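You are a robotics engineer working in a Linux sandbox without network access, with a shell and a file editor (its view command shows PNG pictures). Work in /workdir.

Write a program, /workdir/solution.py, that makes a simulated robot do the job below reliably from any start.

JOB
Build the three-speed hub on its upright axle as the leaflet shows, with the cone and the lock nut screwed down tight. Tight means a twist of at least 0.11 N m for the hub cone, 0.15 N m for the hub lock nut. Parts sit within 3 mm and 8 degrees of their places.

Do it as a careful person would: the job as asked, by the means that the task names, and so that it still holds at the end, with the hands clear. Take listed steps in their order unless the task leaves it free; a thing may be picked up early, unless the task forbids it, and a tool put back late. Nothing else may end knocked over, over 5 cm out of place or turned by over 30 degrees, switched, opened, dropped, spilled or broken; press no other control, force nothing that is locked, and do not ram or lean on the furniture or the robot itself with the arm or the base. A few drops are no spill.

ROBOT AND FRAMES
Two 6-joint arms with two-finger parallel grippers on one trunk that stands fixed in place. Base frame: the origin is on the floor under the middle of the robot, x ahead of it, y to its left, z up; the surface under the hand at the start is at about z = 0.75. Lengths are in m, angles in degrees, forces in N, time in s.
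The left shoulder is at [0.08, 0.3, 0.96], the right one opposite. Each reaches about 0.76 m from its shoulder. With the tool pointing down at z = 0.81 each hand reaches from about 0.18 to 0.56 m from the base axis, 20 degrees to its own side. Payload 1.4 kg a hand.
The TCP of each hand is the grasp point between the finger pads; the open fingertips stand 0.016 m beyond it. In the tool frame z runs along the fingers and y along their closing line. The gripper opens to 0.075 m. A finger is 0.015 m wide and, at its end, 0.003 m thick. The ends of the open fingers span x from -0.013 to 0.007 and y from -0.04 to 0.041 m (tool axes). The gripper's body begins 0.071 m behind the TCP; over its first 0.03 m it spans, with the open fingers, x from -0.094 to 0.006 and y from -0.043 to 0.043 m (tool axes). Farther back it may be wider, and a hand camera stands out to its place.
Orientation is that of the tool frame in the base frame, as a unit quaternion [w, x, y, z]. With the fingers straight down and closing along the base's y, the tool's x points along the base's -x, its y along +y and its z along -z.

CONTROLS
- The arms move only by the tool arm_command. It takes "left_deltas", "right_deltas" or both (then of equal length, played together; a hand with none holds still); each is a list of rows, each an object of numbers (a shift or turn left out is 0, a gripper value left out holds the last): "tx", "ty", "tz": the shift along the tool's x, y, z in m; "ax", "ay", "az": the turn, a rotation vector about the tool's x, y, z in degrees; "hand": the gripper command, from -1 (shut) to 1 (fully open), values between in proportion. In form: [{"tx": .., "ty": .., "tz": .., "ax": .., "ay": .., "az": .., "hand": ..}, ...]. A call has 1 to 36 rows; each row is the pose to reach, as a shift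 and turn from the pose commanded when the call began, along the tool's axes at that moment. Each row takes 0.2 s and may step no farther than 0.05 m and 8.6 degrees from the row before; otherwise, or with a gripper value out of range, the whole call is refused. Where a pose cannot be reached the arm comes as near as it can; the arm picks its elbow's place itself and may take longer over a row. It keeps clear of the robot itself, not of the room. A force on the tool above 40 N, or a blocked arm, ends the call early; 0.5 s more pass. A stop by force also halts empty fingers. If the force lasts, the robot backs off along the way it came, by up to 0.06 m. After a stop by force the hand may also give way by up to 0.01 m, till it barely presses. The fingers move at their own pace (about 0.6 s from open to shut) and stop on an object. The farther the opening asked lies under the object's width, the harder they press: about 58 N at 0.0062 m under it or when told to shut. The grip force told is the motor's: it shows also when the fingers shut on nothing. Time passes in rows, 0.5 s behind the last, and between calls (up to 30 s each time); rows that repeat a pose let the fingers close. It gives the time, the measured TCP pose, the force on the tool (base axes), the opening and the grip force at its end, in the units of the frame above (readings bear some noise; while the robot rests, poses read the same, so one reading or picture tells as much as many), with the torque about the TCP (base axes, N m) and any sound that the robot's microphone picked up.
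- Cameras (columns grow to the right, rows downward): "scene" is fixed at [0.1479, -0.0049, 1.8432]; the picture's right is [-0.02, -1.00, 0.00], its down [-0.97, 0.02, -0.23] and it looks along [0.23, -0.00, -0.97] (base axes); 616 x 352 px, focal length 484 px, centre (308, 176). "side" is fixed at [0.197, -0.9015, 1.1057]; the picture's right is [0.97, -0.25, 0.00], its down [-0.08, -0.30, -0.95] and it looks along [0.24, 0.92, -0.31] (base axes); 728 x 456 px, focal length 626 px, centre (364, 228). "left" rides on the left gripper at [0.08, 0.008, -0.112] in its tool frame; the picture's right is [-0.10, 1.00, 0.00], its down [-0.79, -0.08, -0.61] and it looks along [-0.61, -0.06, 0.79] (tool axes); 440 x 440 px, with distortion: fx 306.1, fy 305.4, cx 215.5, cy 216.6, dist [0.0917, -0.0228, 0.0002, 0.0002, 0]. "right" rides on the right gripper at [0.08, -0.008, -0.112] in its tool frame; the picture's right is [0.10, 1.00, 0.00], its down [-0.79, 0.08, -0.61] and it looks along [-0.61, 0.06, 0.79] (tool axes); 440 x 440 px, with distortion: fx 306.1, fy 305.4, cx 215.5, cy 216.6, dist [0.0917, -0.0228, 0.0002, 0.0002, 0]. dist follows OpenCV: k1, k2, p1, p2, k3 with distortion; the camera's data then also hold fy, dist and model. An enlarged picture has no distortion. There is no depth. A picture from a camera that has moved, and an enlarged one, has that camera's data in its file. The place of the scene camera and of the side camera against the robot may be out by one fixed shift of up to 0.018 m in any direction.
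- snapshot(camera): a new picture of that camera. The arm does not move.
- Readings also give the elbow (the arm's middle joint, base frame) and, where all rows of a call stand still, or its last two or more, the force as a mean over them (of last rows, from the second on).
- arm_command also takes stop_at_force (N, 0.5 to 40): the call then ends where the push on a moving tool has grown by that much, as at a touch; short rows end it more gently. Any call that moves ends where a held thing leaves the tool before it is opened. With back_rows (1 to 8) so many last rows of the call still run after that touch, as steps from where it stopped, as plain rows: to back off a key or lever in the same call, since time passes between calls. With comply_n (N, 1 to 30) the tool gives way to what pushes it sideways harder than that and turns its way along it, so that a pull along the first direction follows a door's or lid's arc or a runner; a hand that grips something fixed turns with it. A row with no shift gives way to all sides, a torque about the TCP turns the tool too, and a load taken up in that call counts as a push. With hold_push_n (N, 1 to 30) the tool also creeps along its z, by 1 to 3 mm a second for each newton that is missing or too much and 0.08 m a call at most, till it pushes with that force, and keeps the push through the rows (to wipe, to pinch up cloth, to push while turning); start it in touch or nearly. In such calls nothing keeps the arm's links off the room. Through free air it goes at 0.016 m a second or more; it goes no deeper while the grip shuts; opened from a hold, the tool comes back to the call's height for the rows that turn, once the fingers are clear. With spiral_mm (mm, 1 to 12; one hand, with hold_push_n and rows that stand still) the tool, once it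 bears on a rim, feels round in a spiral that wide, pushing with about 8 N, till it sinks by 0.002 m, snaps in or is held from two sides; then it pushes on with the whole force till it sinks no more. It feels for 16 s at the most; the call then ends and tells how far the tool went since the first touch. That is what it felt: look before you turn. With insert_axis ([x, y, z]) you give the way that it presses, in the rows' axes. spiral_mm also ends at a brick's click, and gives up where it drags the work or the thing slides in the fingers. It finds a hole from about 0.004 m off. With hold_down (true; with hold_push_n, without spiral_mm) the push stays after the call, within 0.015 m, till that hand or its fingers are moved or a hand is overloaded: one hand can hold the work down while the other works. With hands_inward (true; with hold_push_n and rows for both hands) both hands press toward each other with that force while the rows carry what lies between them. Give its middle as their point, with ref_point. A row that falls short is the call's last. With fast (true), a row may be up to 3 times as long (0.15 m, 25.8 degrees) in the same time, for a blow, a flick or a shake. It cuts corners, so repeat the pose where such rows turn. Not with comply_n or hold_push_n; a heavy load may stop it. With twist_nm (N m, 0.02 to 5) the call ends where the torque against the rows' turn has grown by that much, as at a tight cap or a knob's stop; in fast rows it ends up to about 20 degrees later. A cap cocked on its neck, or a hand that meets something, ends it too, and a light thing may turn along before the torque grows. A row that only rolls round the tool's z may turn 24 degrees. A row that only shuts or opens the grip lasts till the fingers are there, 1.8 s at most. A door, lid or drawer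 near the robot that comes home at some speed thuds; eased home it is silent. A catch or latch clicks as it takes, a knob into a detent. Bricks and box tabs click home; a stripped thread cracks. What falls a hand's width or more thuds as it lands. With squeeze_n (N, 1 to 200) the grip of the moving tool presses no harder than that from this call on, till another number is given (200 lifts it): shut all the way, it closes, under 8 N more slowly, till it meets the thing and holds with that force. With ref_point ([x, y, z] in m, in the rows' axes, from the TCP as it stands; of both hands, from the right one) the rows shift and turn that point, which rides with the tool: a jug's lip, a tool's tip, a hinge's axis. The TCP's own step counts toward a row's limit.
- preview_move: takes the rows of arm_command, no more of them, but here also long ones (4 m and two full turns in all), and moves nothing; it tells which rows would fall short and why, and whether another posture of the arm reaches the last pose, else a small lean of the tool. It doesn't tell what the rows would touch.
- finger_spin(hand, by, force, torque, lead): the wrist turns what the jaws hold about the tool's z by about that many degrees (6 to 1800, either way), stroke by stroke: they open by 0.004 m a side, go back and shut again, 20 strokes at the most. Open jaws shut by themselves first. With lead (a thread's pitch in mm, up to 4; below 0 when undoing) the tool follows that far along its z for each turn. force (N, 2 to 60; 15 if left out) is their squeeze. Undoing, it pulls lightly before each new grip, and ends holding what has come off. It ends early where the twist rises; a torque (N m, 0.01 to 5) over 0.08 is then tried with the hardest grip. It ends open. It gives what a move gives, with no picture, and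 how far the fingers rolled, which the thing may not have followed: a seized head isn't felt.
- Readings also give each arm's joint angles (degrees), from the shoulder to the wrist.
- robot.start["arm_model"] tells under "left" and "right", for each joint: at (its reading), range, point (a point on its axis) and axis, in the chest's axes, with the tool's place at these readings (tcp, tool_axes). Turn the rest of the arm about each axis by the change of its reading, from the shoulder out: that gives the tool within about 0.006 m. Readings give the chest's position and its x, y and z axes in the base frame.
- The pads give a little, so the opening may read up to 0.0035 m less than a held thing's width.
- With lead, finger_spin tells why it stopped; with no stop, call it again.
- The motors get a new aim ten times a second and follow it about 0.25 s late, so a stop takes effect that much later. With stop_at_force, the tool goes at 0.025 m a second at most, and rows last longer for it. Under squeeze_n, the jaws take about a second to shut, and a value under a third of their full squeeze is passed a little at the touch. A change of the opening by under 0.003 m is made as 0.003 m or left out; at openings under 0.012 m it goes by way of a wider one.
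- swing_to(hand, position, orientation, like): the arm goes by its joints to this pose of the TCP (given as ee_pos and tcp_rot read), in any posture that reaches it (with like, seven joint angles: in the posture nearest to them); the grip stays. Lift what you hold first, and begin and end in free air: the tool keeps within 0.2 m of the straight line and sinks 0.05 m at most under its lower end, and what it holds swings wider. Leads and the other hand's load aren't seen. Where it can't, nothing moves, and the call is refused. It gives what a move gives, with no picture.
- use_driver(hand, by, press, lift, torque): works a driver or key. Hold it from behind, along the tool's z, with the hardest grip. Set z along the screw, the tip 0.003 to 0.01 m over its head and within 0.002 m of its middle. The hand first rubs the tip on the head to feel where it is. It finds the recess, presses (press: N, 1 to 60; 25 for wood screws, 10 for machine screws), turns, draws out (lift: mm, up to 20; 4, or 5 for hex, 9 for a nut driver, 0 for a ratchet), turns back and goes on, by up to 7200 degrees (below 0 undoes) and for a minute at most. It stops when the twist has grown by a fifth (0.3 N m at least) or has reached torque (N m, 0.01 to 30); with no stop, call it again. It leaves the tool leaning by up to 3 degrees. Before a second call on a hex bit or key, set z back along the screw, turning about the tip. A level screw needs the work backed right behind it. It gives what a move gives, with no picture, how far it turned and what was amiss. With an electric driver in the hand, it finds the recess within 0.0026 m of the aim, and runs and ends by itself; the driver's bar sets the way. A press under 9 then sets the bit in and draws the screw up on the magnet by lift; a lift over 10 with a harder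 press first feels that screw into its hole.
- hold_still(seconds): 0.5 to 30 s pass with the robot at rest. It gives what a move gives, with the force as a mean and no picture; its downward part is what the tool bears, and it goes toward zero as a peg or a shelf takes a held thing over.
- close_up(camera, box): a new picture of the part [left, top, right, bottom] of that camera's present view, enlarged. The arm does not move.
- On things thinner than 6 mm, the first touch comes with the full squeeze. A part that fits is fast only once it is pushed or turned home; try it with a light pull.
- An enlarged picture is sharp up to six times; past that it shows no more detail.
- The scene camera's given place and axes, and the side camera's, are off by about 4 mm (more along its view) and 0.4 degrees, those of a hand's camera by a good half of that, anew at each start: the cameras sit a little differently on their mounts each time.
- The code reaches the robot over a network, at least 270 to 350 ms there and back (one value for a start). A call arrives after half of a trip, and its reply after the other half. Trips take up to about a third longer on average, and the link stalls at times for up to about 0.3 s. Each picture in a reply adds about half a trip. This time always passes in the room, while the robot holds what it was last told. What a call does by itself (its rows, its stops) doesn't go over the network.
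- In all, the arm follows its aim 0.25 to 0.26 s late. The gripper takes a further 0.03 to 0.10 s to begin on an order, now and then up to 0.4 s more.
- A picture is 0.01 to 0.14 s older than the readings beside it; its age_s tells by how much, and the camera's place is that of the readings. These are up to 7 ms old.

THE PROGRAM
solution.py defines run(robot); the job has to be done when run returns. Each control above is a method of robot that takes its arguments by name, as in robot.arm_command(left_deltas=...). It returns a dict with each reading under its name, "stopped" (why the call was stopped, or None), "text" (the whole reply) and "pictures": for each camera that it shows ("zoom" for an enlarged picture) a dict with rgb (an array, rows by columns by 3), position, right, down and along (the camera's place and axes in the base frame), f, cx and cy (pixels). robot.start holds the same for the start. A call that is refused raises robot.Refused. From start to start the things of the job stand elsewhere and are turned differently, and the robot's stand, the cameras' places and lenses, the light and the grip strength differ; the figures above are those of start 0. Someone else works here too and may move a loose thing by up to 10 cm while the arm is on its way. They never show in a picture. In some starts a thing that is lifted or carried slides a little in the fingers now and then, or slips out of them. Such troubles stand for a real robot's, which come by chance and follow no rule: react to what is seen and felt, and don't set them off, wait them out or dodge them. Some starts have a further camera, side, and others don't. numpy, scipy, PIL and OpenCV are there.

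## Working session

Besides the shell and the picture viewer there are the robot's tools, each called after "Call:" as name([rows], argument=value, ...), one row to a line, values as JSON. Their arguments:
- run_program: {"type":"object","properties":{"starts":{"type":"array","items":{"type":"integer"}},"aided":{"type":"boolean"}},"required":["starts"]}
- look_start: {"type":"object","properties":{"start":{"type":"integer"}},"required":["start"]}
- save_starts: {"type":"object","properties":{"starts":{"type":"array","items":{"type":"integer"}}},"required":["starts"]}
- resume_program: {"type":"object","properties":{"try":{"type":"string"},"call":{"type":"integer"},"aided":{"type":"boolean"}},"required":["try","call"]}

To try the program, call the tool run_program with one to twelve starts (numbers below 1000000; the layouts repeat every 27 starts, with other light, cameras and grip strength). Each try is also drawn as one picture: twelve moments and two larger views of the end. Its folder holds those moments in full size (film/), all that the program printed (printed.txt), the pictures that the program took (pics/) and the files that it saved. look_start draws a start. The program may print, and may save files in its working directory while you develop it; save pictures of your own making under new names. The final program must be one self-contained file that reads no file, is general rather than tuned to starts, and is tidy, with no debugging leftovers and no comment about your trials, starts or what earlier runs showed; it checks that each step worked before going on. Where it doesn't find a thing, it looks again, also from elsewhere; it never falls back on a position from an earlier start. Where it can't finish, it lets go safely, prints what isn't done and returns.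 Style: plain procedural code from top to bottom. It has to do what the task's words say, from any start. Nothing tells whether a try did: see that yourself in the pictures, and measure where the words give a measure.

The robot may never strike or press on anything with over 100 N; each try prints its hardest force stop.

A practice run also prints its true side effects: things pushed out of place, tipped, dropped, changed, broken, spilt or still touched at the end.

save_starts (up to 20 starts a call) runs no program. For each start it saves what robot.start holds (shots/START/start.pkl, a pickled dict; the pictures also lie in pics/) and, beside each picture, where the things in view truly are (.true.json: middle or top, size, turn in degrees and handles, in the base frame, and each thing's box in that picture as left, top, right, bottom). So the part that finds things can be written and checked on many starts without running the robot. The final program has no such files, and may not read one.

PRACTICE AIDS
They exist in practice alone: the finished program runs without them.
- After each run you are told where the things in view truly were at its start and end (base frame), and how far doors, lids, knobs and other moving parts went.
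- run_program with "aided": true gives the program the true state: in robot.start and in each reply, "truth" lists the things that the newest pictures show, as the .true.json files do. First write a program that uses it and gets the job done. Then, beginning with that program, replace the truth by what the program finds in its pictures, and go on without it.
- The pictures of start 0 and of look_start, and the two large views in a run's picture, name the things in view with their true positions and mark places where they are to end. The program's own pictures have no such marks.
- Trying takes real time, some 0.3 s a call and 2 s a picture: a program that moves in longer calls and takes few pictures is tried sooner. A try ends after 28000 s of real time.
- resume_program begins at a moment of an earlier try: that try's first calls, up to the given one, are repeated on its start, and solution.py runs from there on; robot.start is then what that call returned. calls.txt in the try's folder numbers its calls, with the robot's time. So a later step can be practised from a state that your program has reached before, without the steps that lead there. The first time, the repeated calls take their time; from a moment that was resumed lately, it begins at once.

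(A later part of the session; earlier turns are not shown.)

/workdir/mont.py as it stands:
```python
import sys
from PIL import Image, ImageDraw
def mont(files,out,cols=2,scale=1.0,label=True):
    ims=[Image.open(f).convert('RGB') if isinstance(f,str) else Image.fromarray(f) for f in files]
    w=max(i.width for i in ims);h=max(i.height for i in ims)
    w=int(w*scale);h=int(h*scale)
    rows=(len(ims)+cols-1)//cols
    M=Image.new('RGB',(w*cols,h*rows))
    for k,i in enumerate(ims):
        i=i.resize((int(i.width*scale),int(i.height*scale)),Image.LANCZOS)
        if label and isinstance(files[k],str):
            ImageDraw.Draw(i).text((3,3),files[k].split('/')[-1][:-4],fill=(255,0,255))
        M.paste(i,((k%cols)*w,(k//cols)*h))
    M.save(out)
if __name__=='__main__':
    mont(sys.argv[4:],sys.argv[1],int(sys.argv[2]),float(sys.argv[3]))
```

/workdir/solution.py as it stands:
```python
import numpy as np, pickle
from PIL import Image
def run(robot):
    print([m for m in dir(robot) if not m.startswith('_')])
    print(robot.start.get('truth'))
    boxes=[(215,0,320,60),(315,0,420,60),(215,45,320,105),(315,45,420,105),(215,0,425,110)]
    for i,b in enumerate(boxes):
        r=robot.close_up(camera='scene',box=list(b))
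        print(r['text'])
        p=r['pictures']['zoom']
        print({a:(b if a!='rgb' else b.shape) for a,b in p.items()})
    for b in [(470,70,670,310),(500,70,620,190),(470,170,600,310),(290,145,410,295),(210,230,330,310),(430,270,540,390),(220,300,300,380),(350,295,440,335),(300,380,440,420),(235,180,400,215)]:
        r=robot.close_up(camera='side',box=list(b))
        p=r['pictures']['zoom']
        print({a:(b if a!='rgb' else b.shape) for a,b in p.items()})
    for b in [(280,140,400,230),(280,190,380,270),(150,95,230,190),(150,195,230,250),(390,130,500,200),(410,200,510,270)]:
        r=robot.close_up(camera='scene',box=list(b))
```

View /workdir/tmp/a.png

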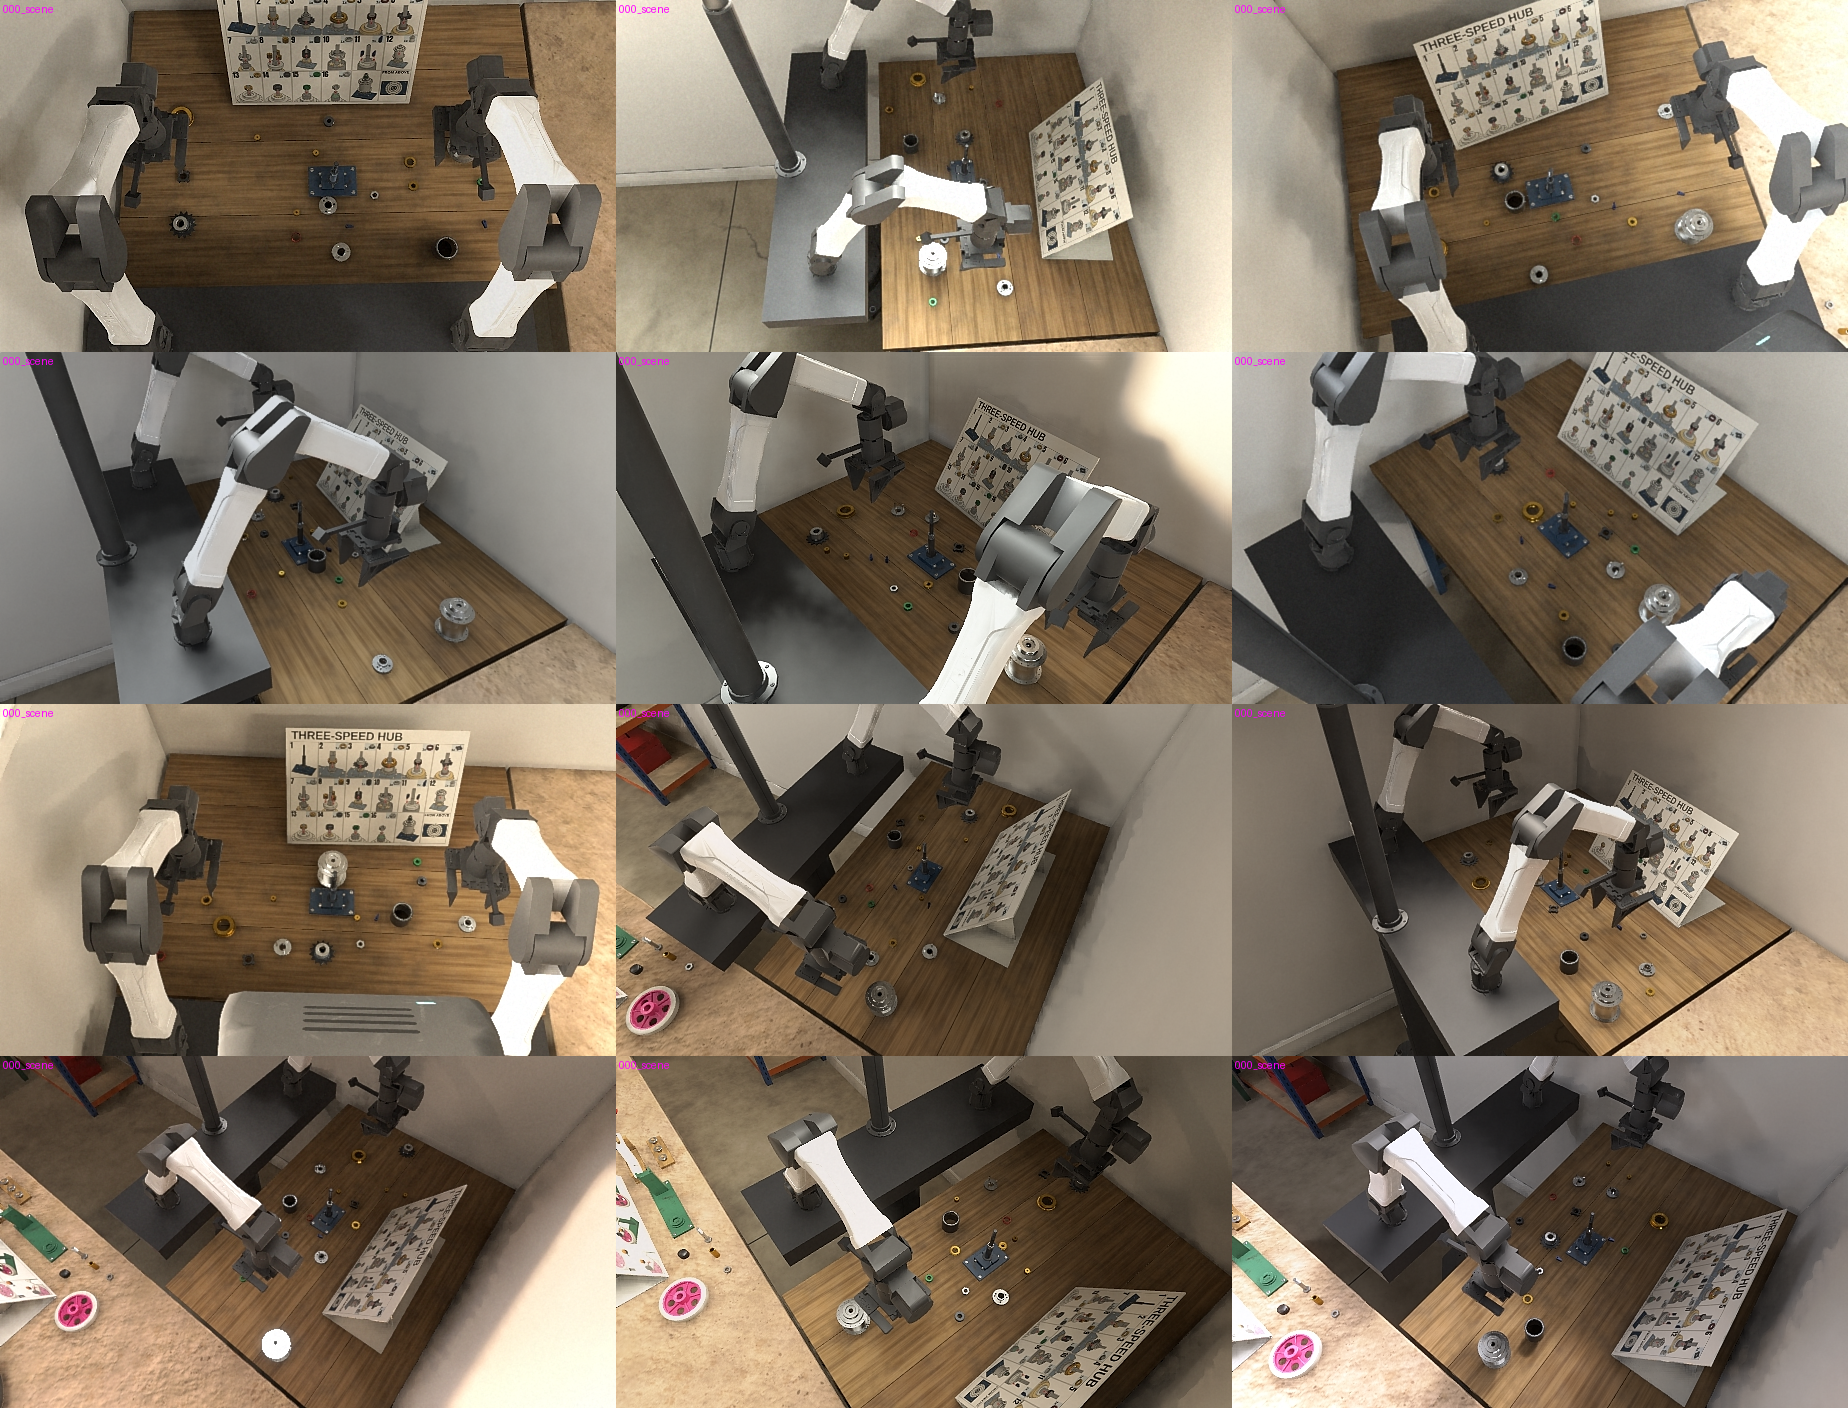

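View /workdir/tmp/b.png

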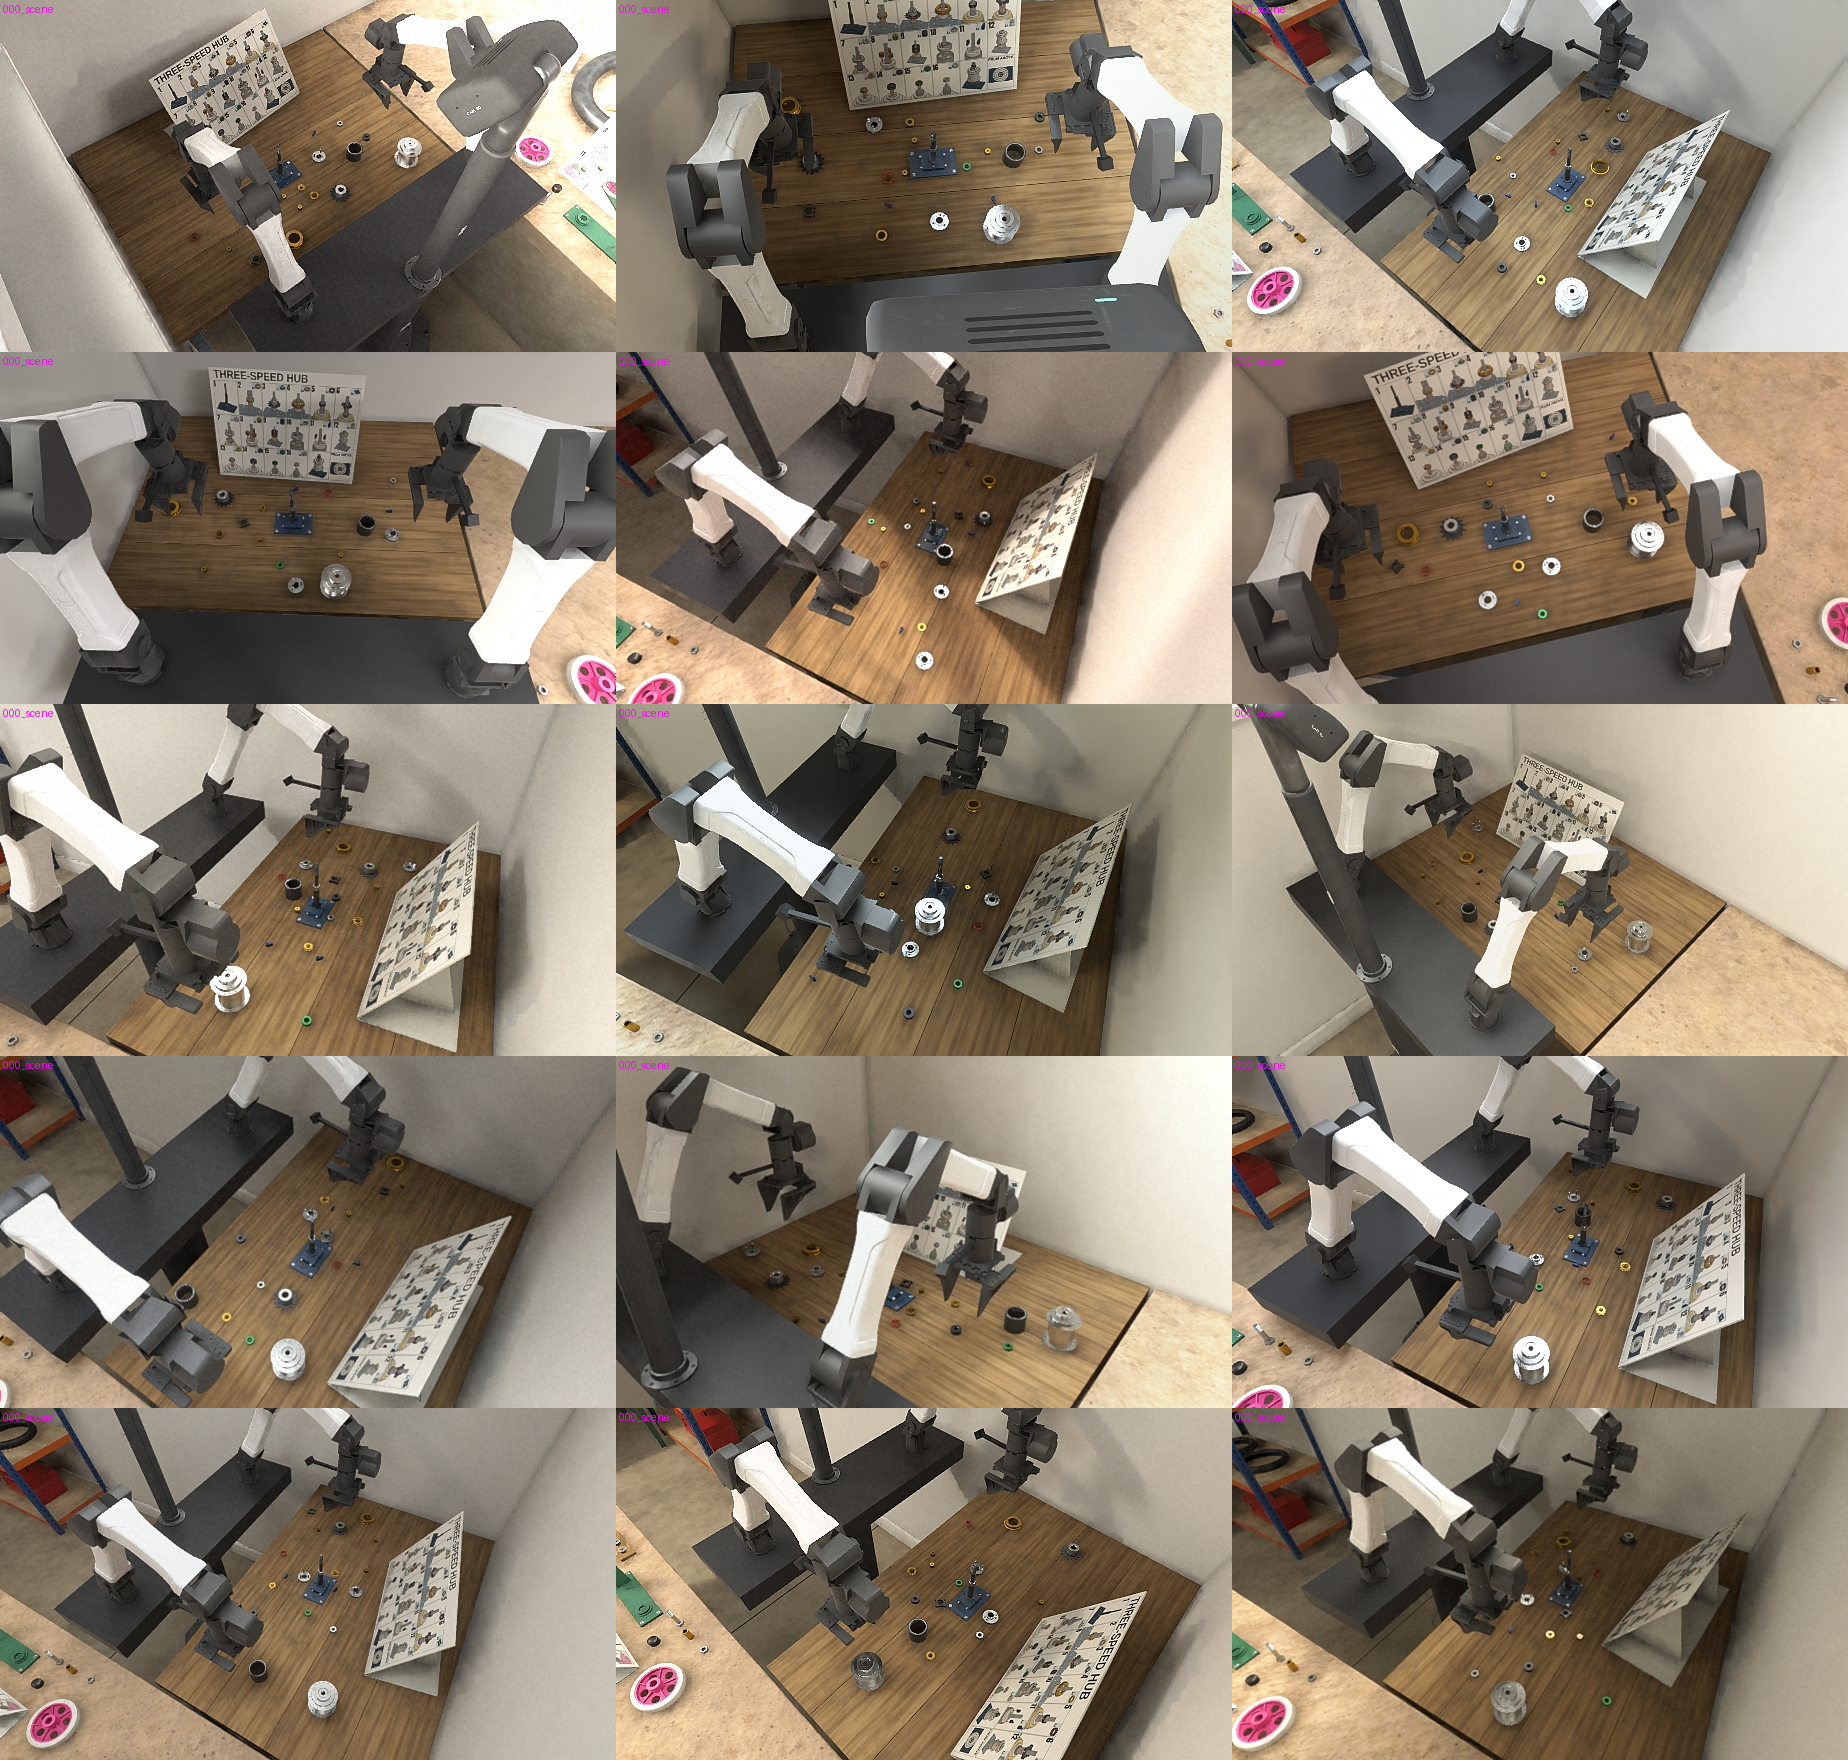

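```bash
cd /workdir; python3 mont.py tmp/a.png 4 0.66 shots/{1,2,3,4,5,6,7,8,9,10,11,12,13,14,15,16,17,18,19,20}/pics/000_side.png; python3 mont.py tmp/b.png 6 0.7 shots/{1,2,3,4,5,6,7,8,9,10,11,12}/pics/000_{left,right}.png
```

```text
(no output)
```

View /workdir/tmp/a.png

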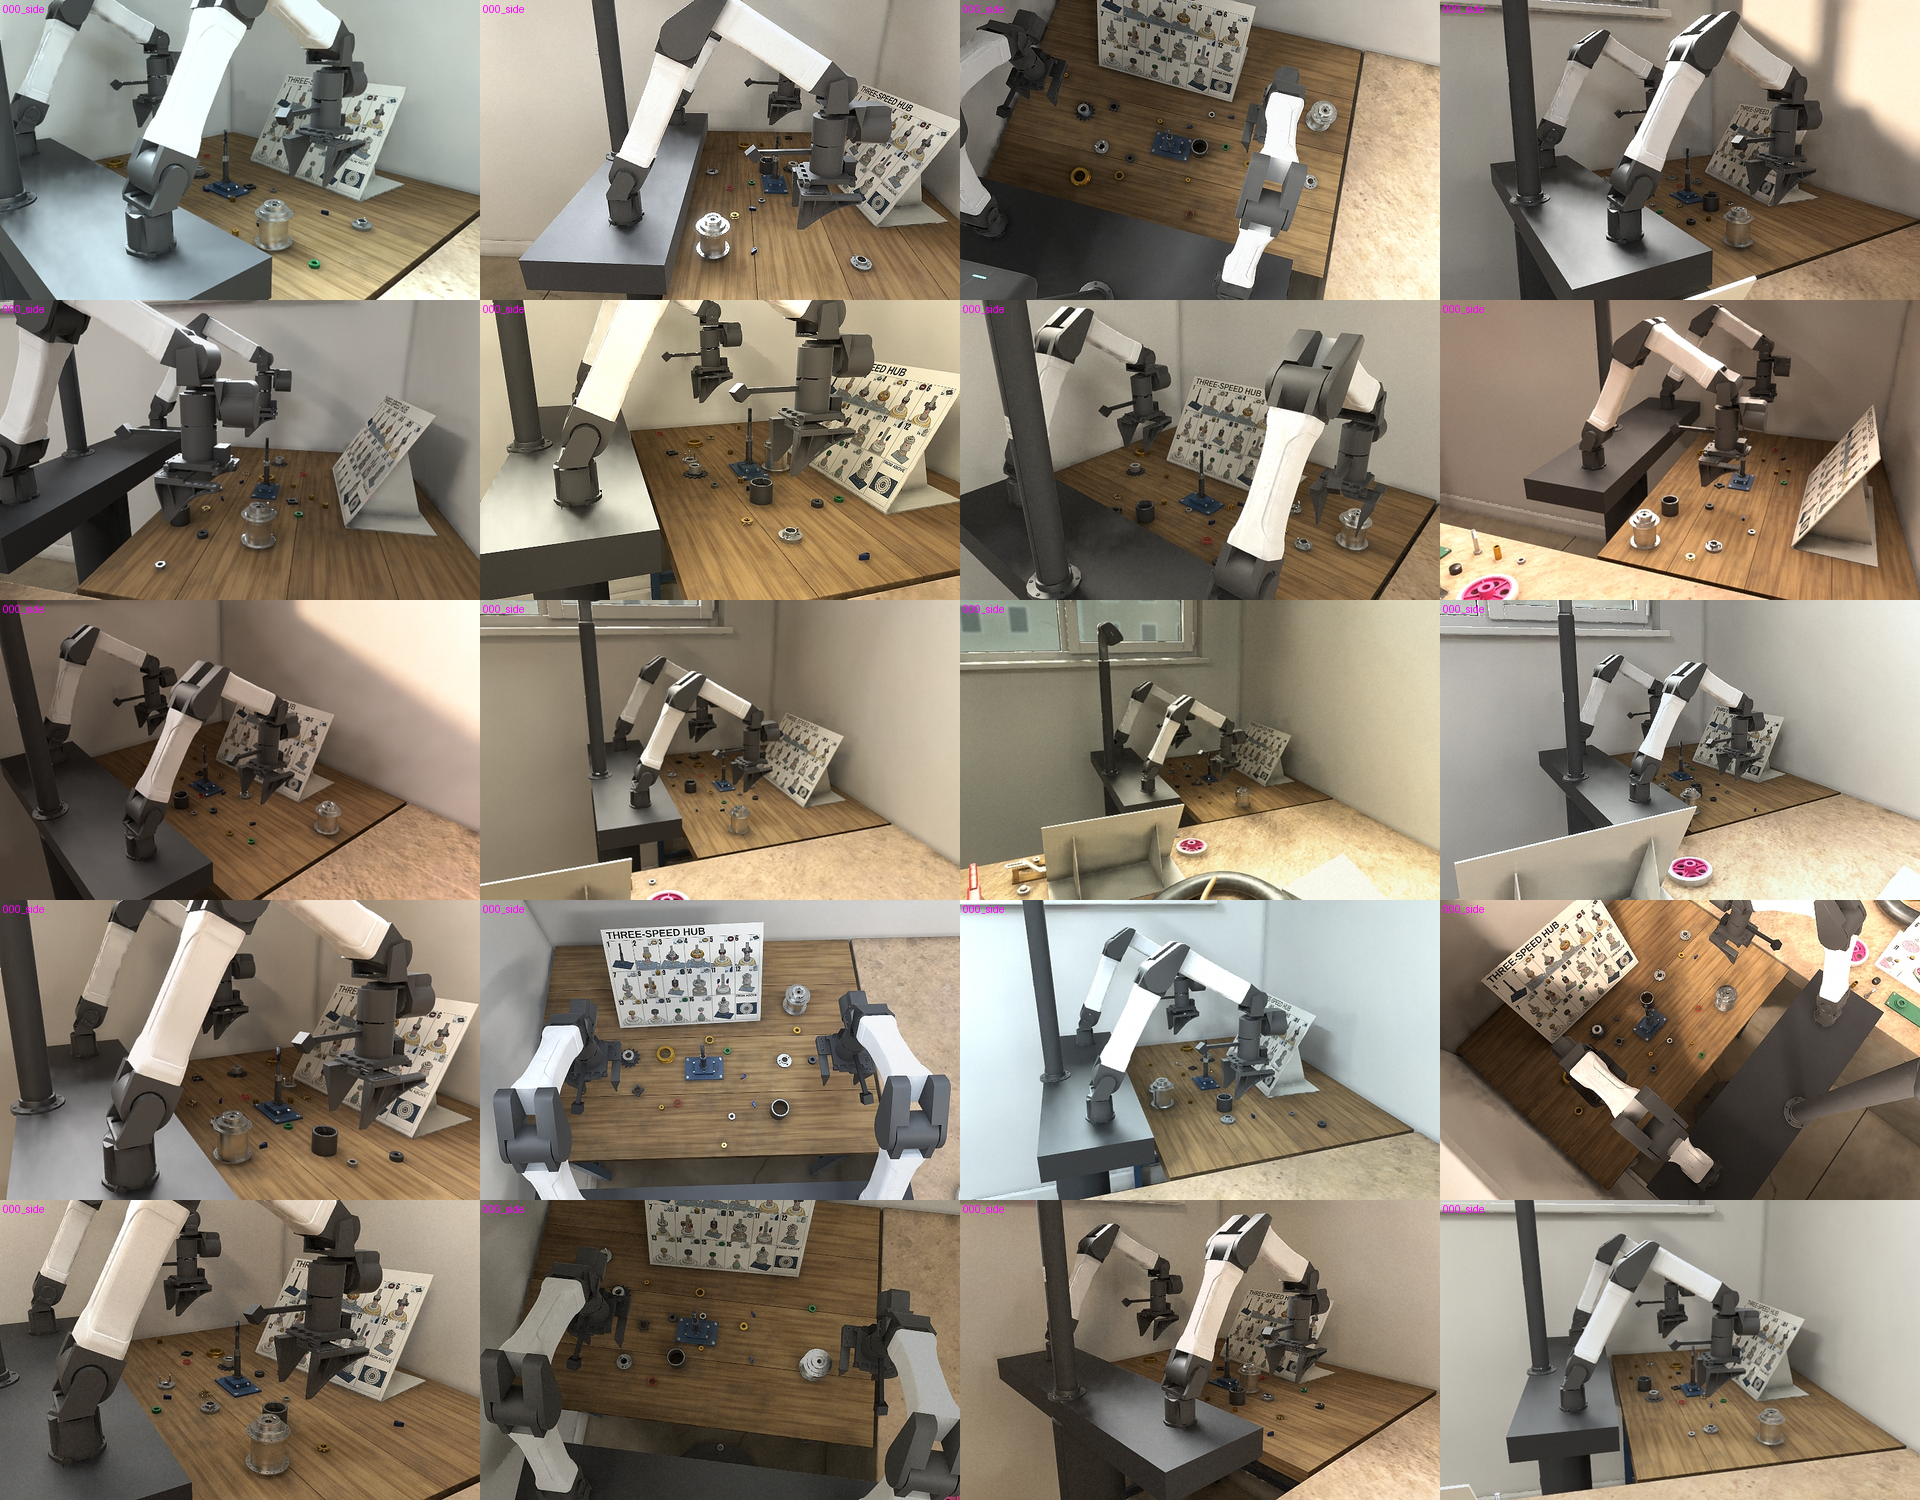

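View /workdir/tmp/b.png

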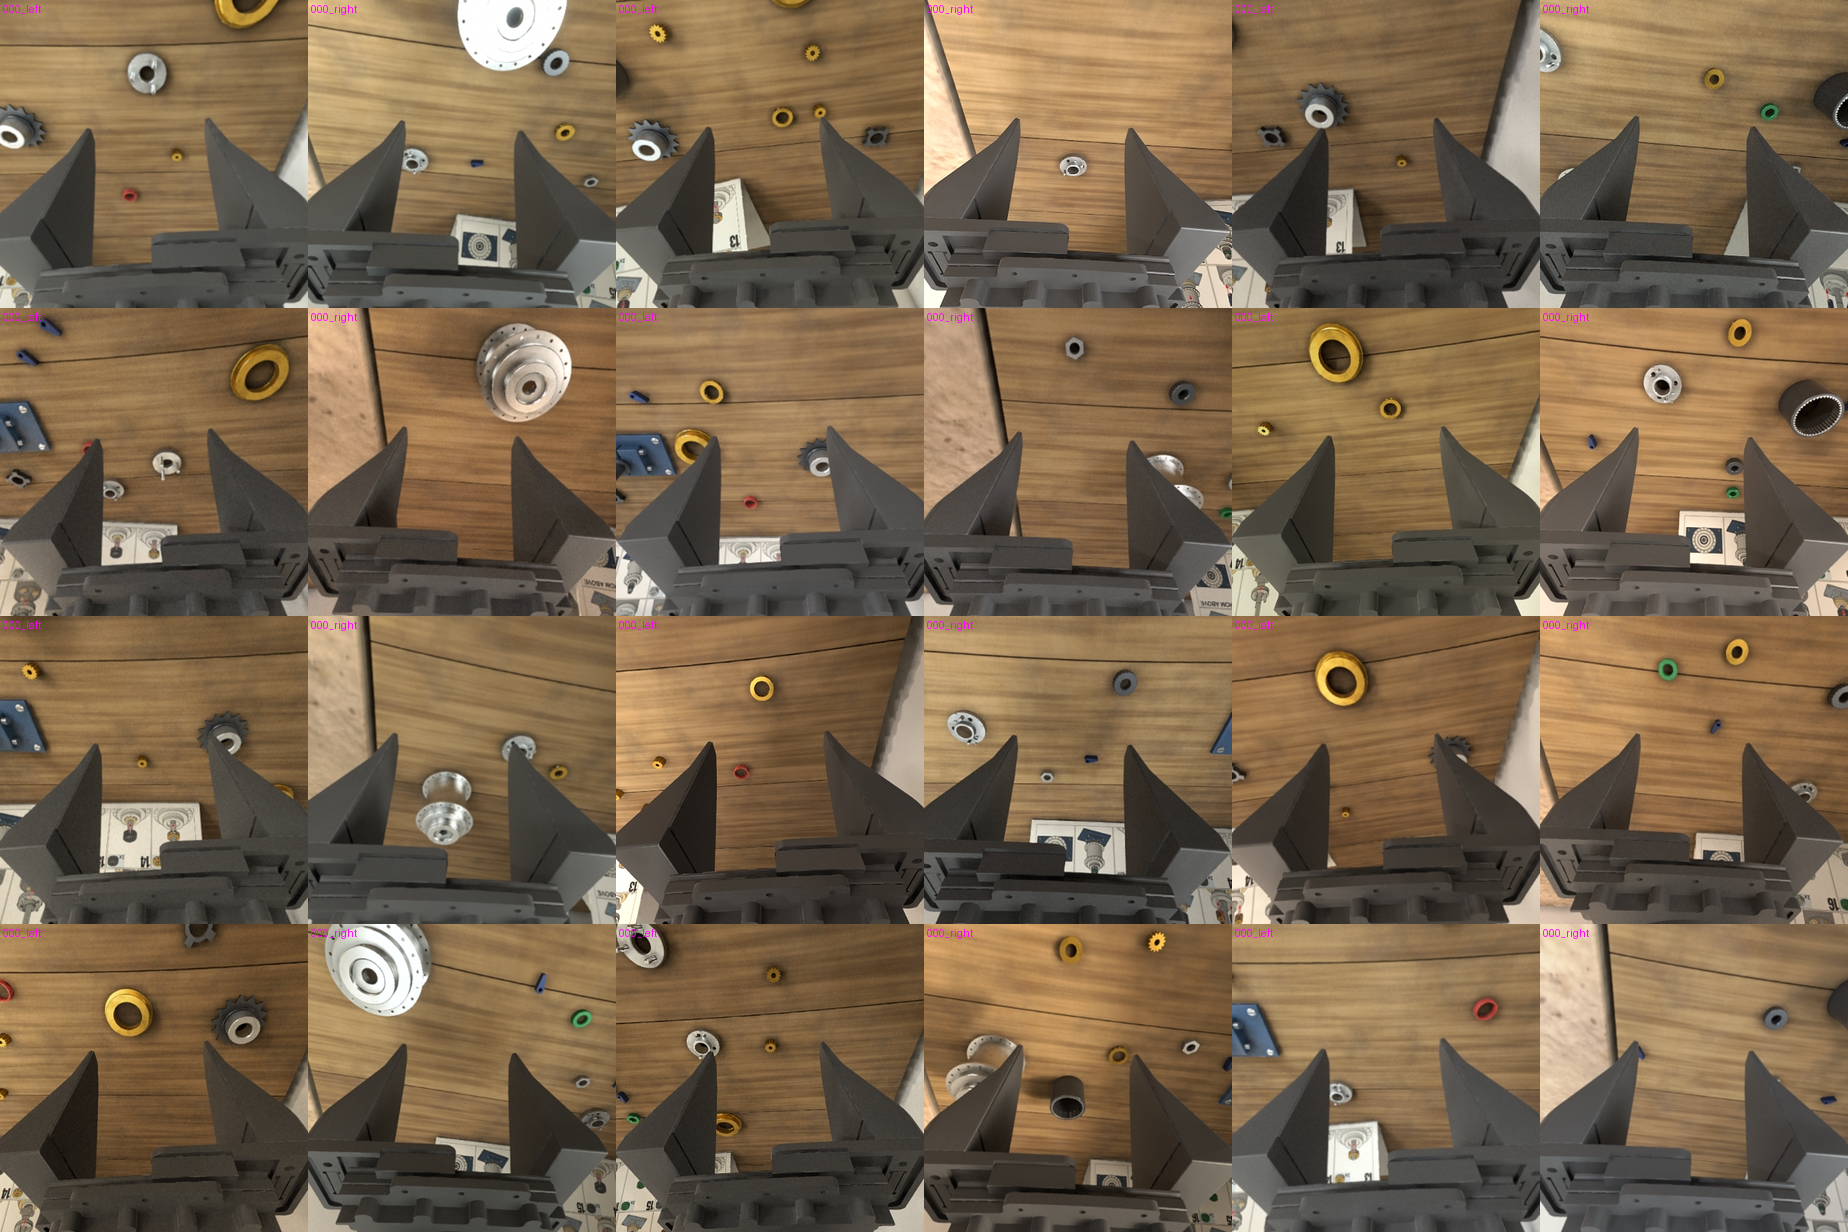

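```bash
cd /workdir; cat > lib0.py <<'EOF'
import numpy as np, pickle, time, cv2
from scipy.spatial.transform import Rotation as Rot
def q2R(q): return Rot.from_quat([q[1],q[2],q[3],q[0]]).as_matrix()
def R2q(R):
    x,y,z,w=Rot.from_matrix(R).as_quat(); return [float(w),float(x),float(y),float(z)]
DOWN=np.diag([-1.,1,-1])
def ori(yaw=0,pitch=0,roll=0):
    # pitch>0: fingers point forward
    return Rot.from_euler('z',yaw,degrees=True).as_matrix()@Rot.from_euler('y',-pitch,degrees=True).as_matrix()@Rot.from_euler('x',roll,degrees=True).as_matrix()@DOWN
class X:
    def __init__(s,robot):
        s.robot=robot; s.last=robot.start; s.log=[]
        s.cmd={h:(np.array(robot.start[h+'_ee_pos']),q2R(robot.start[h+'_tcp_rot'])) for h in('left','right')}
    def call(s,name,tag=None,**k):
        t=time.time(); r=getattr(s.robot,name)(**k)
        if 'left_ee_pos' in r: s.last=r
        s.log.append(dict(name=name,tag=tag,args=k,r=r,wall=time.time()-t,cmd=dict(s.cmd),last={a:b for a,b in s.last.items() if a!='pictures'}))
        return r
    def pose(s,h): return np.array(s.last[h+'_ee_pos']),q2R(s.last[h+'_tcp_rot'])
    def rows(s,h,p,R,step=0.03,astep=6,hand=None,hold=0):
        p0,R0=s.cmd[h]; d=R0.T@(p-p0); a=Rot.from_matrix(R0.T@R).as_rotvec(degrees=True)
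        n=int(max(1,np.ceil(np.linalg.norm(d)/step),np.ceil(np.linalg.norm(a)/astep)))
        out=[]
        for i in list(range(1,n+1))+[n]*hold:
            f=i/n; r=dict(zip(('tx','ty','tz','ax','ay','az'),[float(v) for v in np.r_[d*f,a*f]]))
            if hand is not None: r['hand']=hand
            out.append(r)
        return out
    def move(s,h,p=None,R=None,step=0.03,astep=6,hand=None,hold=0,tag=None,**k):
        p=s.cmd[h][0] if p is None else np.array(p,float); R=s.cmd[h][1] if R is None else R
        rows=s.rows(h,p,R,step,astep,hand,hold)
        s.cmd[h]=(p,R)
        return s.call('arm_command',tag,**{h+'_deltas':rows},**k)
    def swing(s,h,p,R,**k):
        r=s.call('swing_to',hand=h,position=[float(v) for v in p],orientation=R2q(R),**k)
        s.cmd[h]=(np.array(p,float),R); return r
    def snap(s,c,tag=None): return s.call('snapshot',tag,camera=c)['pictures'][c]
    def zoom(s,c,u,v,z,tag=None,size=(440,440)):
        w,hh=size[0]/z/2,size[1]/z/2
        u=min(max(u,w),size[0]-w); v=min(max(v,hh),size[1]-hh)
        return s.call('close_up',tag,camera=c,box=[float(u-w),float(v-hh),float(u+w),float(v+hh)])['pictures']['zoom']
    def save(s,n='log.pkl'): pickle.dump(dict(start=s.robot.start,log=s.log),open(n,'wb'))
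def project(pic,P):
    P=np.atleast_2d(P)-pic['position']
    x=P@pic['right']/(P@pic['along']); y=P@pic['down']/(P@pic['along'])
    if 'dist' in pic:
        k=pic['dist']; r2=x*x+y*y; f=1+k[0]*r2+k[1]*r2*r2; x,y=x*f,y*f
    return np.c_[pic['cx']+pic['f']*x,pic['cy']+pic.get('fy',pic['f'])*y]
EOF
cat > mk.sh <<'EOF'
#!/bin/bash
# mk.sh lib... exp -> solution.py
cat "$@" > /workdir/solution.py
EOF
chmod +x mk.sh
cat > e1.py <<'EOF'
def run(robot):
    import os
    print(os.getcwd(), os.cpu_count())
    x=X(robot)
    def rep(h,t=''):
        p,R=x.pose(h); c,Rc=x.cmd[h]
        print(t,'t=%.1f'%x.last['t'],'wall %.1f'%x.log[-1]['wall'],'err mm',np.round((p-c)*1000,1),'deg',np.round(Rot.from_matrix(R@Rc.T).as_rotvec(degrees=True),2),'F',x.last[h+'_force'],x.last[h+'_ft_torque'],x.last[h+'_joint angles'])
    try:
        r=x.move('right',[0.4,-0.3,0.98],DOWN); print(r['text'], list(r), list(r['pictures'])); rep('right')
        r=x.call('preview_move',right_deltas=[dict(tz=0.3)]); print(r['text'],list(r))
        r=x.swing('right',[0.38,-0.15,0.98],ori(30)); print(r['text'],list(r['pictures'])); rep('right')
        r=x.call('hold_still',seconds=1); print(r['text']); rep('right')
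        r=x.call('snapshot',camera='right'); print(r['text'],list(r))
        p0=np.array([0.38,-0.15,0.98])
        for ax in range(3):
            p=p0.copy()
            for d in [1]*8+[-1]*12+[1]*4:
                p[ax]+=d*0.001
                x.move('right',p.copy()); rep('right','ax%d %+.0f'%(ax,(p-p0)[ax]*1000))
    finally:
        x.save()
EOF
./mk.sh lib0.py e1.py
```

```text
(no output)
```

Call:
run_program(starts=[0])

```text
start 0: the program ran to its end; ended at 80 s after 77 calls; force stops 0; side effects: none; picture: runs/004_start0/film.png
truly, at the start (base frame, m): large hub ball cage middle [0.436, -0.236, 0.753], turned 66.0 degrees; sprocket driver middle [0.301, 0.285, 0.762], turned -131.0 degrees; brass ball ring middle [0.556, 0.297, 0.756], turned 57.0 degrees; red clutch spring middle [0.268, 0.03, 0.754], turned 122.0 degrees; sliding clutch middle [0.412, 0.287, 0.754], turned 44.0 degrees; planet carrier middle [0.233, -0.069, 0.764], turned 62.0 degrees; toothed gear ring middle [0.235, -0.295, 0.771], turned -39.0 degrees; pawl plate middle [0.338, -0.043, 0.759], turned -170.0 degrees; hub shell middle [0.467, -0.361, 0.792], turned -130.0 degrees; small hub ball cage middle [0.38, -0.239, 0.753], turned 103.0 degrees; green axle spacer middle [0.386, -0.397, 0.754], turned 79.0 degrees; planet gear middle [0.323, 0.028, 0.756], turned 55.0 degrees; planet gear middle [0.461, -0.018, 0.756], turned 50.0 degrees; planet gear middle [0.501, 0.117, 0.756], turned 83.0 degrees; blue pawl middle [0.289, -0.393, 0.755], turned 96.0 degrees; blue pawl middle [0.289, -0.09, 0.755], turned 168.0 degrees
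truly, at the end (base frame, m): large hub ball cage middle [0.436, -0.236, 0.753], turned 66.0 degrees; sprocket driver middle [0.301, 0.285, 0.762], turned -131.0 degrees; brass ball ring middle [0.556, 0.297, 0.756], turned 57.0 degrees; red clutch spring middle [0.268, 0.03, 0.754], turned 122.0 degrees; sliding clutch middle [0.412, 0.287, 0.754], turned 44.0 degrees; planet carrier middle [0.233, -0.069, 0.764], turned 62.0 degrees; toothed gear ring middle [0.235, -0.295, 0.771], turned -39.0 degrees; pawl plate middle [0.338, -0.043, 0.759], turned -170.0 degrees; hub shell middle [0.467, -0.361, 0.792], turned -130.0 degrees; small hub ball cage middle [0.38, -0.239, 0.753], turned 103.0 degrees; green axle spacer middle [0.386, -0.397, 0.754], turned 79.0 degrees; planet gear middle [0.323, 0.028, 0.756], turned 55.0 degrees; planet gear middle [0.461, -0.018, 0.756], turned 50.0 degrees; planet gear middle [0.501, 0.117, 0.756], turned 83.0 degrees; blue pawl middle [0.289, -0.393, 0.755], turned 96.0 degrees; blue pawl middle [0.289, -0.09, 0.755], turned 168.0 degrees
.14 -0.08  0.02] F [4.4, 1.7, 0.2] [0.04, -0.1, 0.04] [25.6, 28.6, 0.0, 66.9, 84.3, 89.8, -4.4]
ax2 +7 t=64.5 wall 0.6 err mm [ 0.  -0.5 -0.3] deg [ 0.14 -0.08  0.02] F [-2.7, -1.9, -0.5] [0.03, -0.02, 0.02] [25.5, 28.7, 0.0, 66.9, 84.2, 89.8, -4.5]
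ax2 +6 t=65.6 wall 0.5 err mm [ 0.2 -0.5  0.7] deg [ 0.17 -0.19  0.02] F [-1.3, -0.7, -0.4] [-0.01, 0.0, -0.01] [25.5, 28.7, 0.0, 66.9, 84.1, 89.8, -4.5]
ax2 +5 t=66.6 wall 0.5 err mm [ 0.3 -0.4  1.6] deg [ 0.17 -0.19  0.02] F [0.4, 0.3, 0.7] [0.0, 0.04, -0.04] [25.5, 28.7, 0.0, 67.0, 84.1, 89.8, -4.5]
ax2 +4 t=67.6 wall 0.5 err mm [-1.2 -0.6  0.5] deg [0.05 0.25 0.02] F [-8.9, -4.7, -4.6] [0.09, -0.09, 0.03] [25.6, 28.7, 0.0, 67.5, 84.0, 89.8, -4.4]
ax2 +3 t=68.7 wall 0.7 err mm [ 0.  -0.5  1.4] deg [ 0.25 -0.05  0.02] F [1.6, -1.1, 1.2] [-0.01, 0.04, 0.01] [25.5, 28.7, 0.0, 67.5, 83.7, 89.8, -4.4]
ax2 +2 t=69.7 wall 0.5 err mm [-0.1 -0.6  2.4] deg [0.22 0.06 0.02] F [0.8, 0.0, -0.1] [-0.02, 0.05, 0.03] [25.5, 28.7, 0.0, 67.5, 83.8, 89.8, -4.4]
ax2 +1 t=70.7 wall 0.5 err mm [-0.5 -1.6  2.1] deg [ 0.08  0.14 -0.2 ] F [-0.4, -0.1, -2.3] [0.07, -0.05, -0.04] [25.4, 28.6, 0.0, 67.9, 83.6, 89.8, -4.4]
ax2 +0 t=71.8 wall 0.6 err mm [-0.4 -0.4  1.4] deg [0.08 0.14 0.02] F [5.3, 1.5, 2.8] [0.0, 0.07, -0.01] [25.6, 28.6, 0.0, 68.3, 83.2, 89.8, -4.4]
ax2 -1 t=72.9 wall 0.5 err mm [-0.7 -0.4  2.2] deg [0.05 0.25 0.02] F [2.2, 0.5, 0.9] [0.01, 0.06, 0.02] [25.6, 28.7, 0.0, 68.3, 83.2, 89.8, -4.4]
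ax2 -2 t=73.9 wall 0.7 err mm [-1.6 -1.  -0.2] deg [-0.01  0.47  0.02] F [1.5, 0.3, 1.6] [0.06, 0.07, 0.0] [25.6, 28.6, 0.0, 69.2, 82.6, 89.8, -4.4]
ax2 -3 t=75.0 wall 0.5 err mm [-0.3 -0.8  0.4] deg [ 0.08  0.14 -0.09] F [4.0, 2.2, 2.4] [-0.05, 0.11, 0.04] [25.5, 28.6, 0.0, 69.2, 82.3, 89.8, -4.4]
ax2 -4 t=76.0 wall 0.5 err mm [-0.6 -0.4  1.3] deg [0.05 0.25 0.02] F [-0.3, 0.7, 0.0] [-0.01, 0.0, 0.02] [25.6, 28.7, 0.0, 69.2, 82.3, 89.9, -4.4]
ax2 -3 t=77.0 wall 0.5 err mm [-0.6 -0.5  0.3] deg [0.05 0.25 0.02] F [0.0, -0.3, -0.4] [0.03, 0.01, 0.02] [25.6, 28.7, 0.0, 69.2, 82.3, 89.9, -4.4]
ax2 -2 t=78.1 wall 0.5 err mm [-0.8 -0.4 -0.6] deg [0.05 0.25 0.02] F [-1.2, -0.7, -0.9] [0.05, 0.01, 0.01] [25.6, 28.7, 0.0, 69.2, 82.4, 89.9, -4.4]
ax2 -1 t=79.1 wall 0.7 err mm [-0.2 -0.4 -0.6] deg [0.22 0.06 0.02] F [0.6, 0.1, 0.2] [0.04, -0.01, 0.0] [25.5, 28.6, 0.0, 69.0, 82.4, 89.9, -4.4]
ax2 +0 t=80.1 wall 0.5 err mm [-0.3 -0.4 -1.1] deg [0.08 0.14 0.02] F [-2.0, -1.1, -1.4] [0.01, -0.04, 0.04] [25.6, 28.7, 0.0, 68.8, 82.6, 89.9, -4.4]
```

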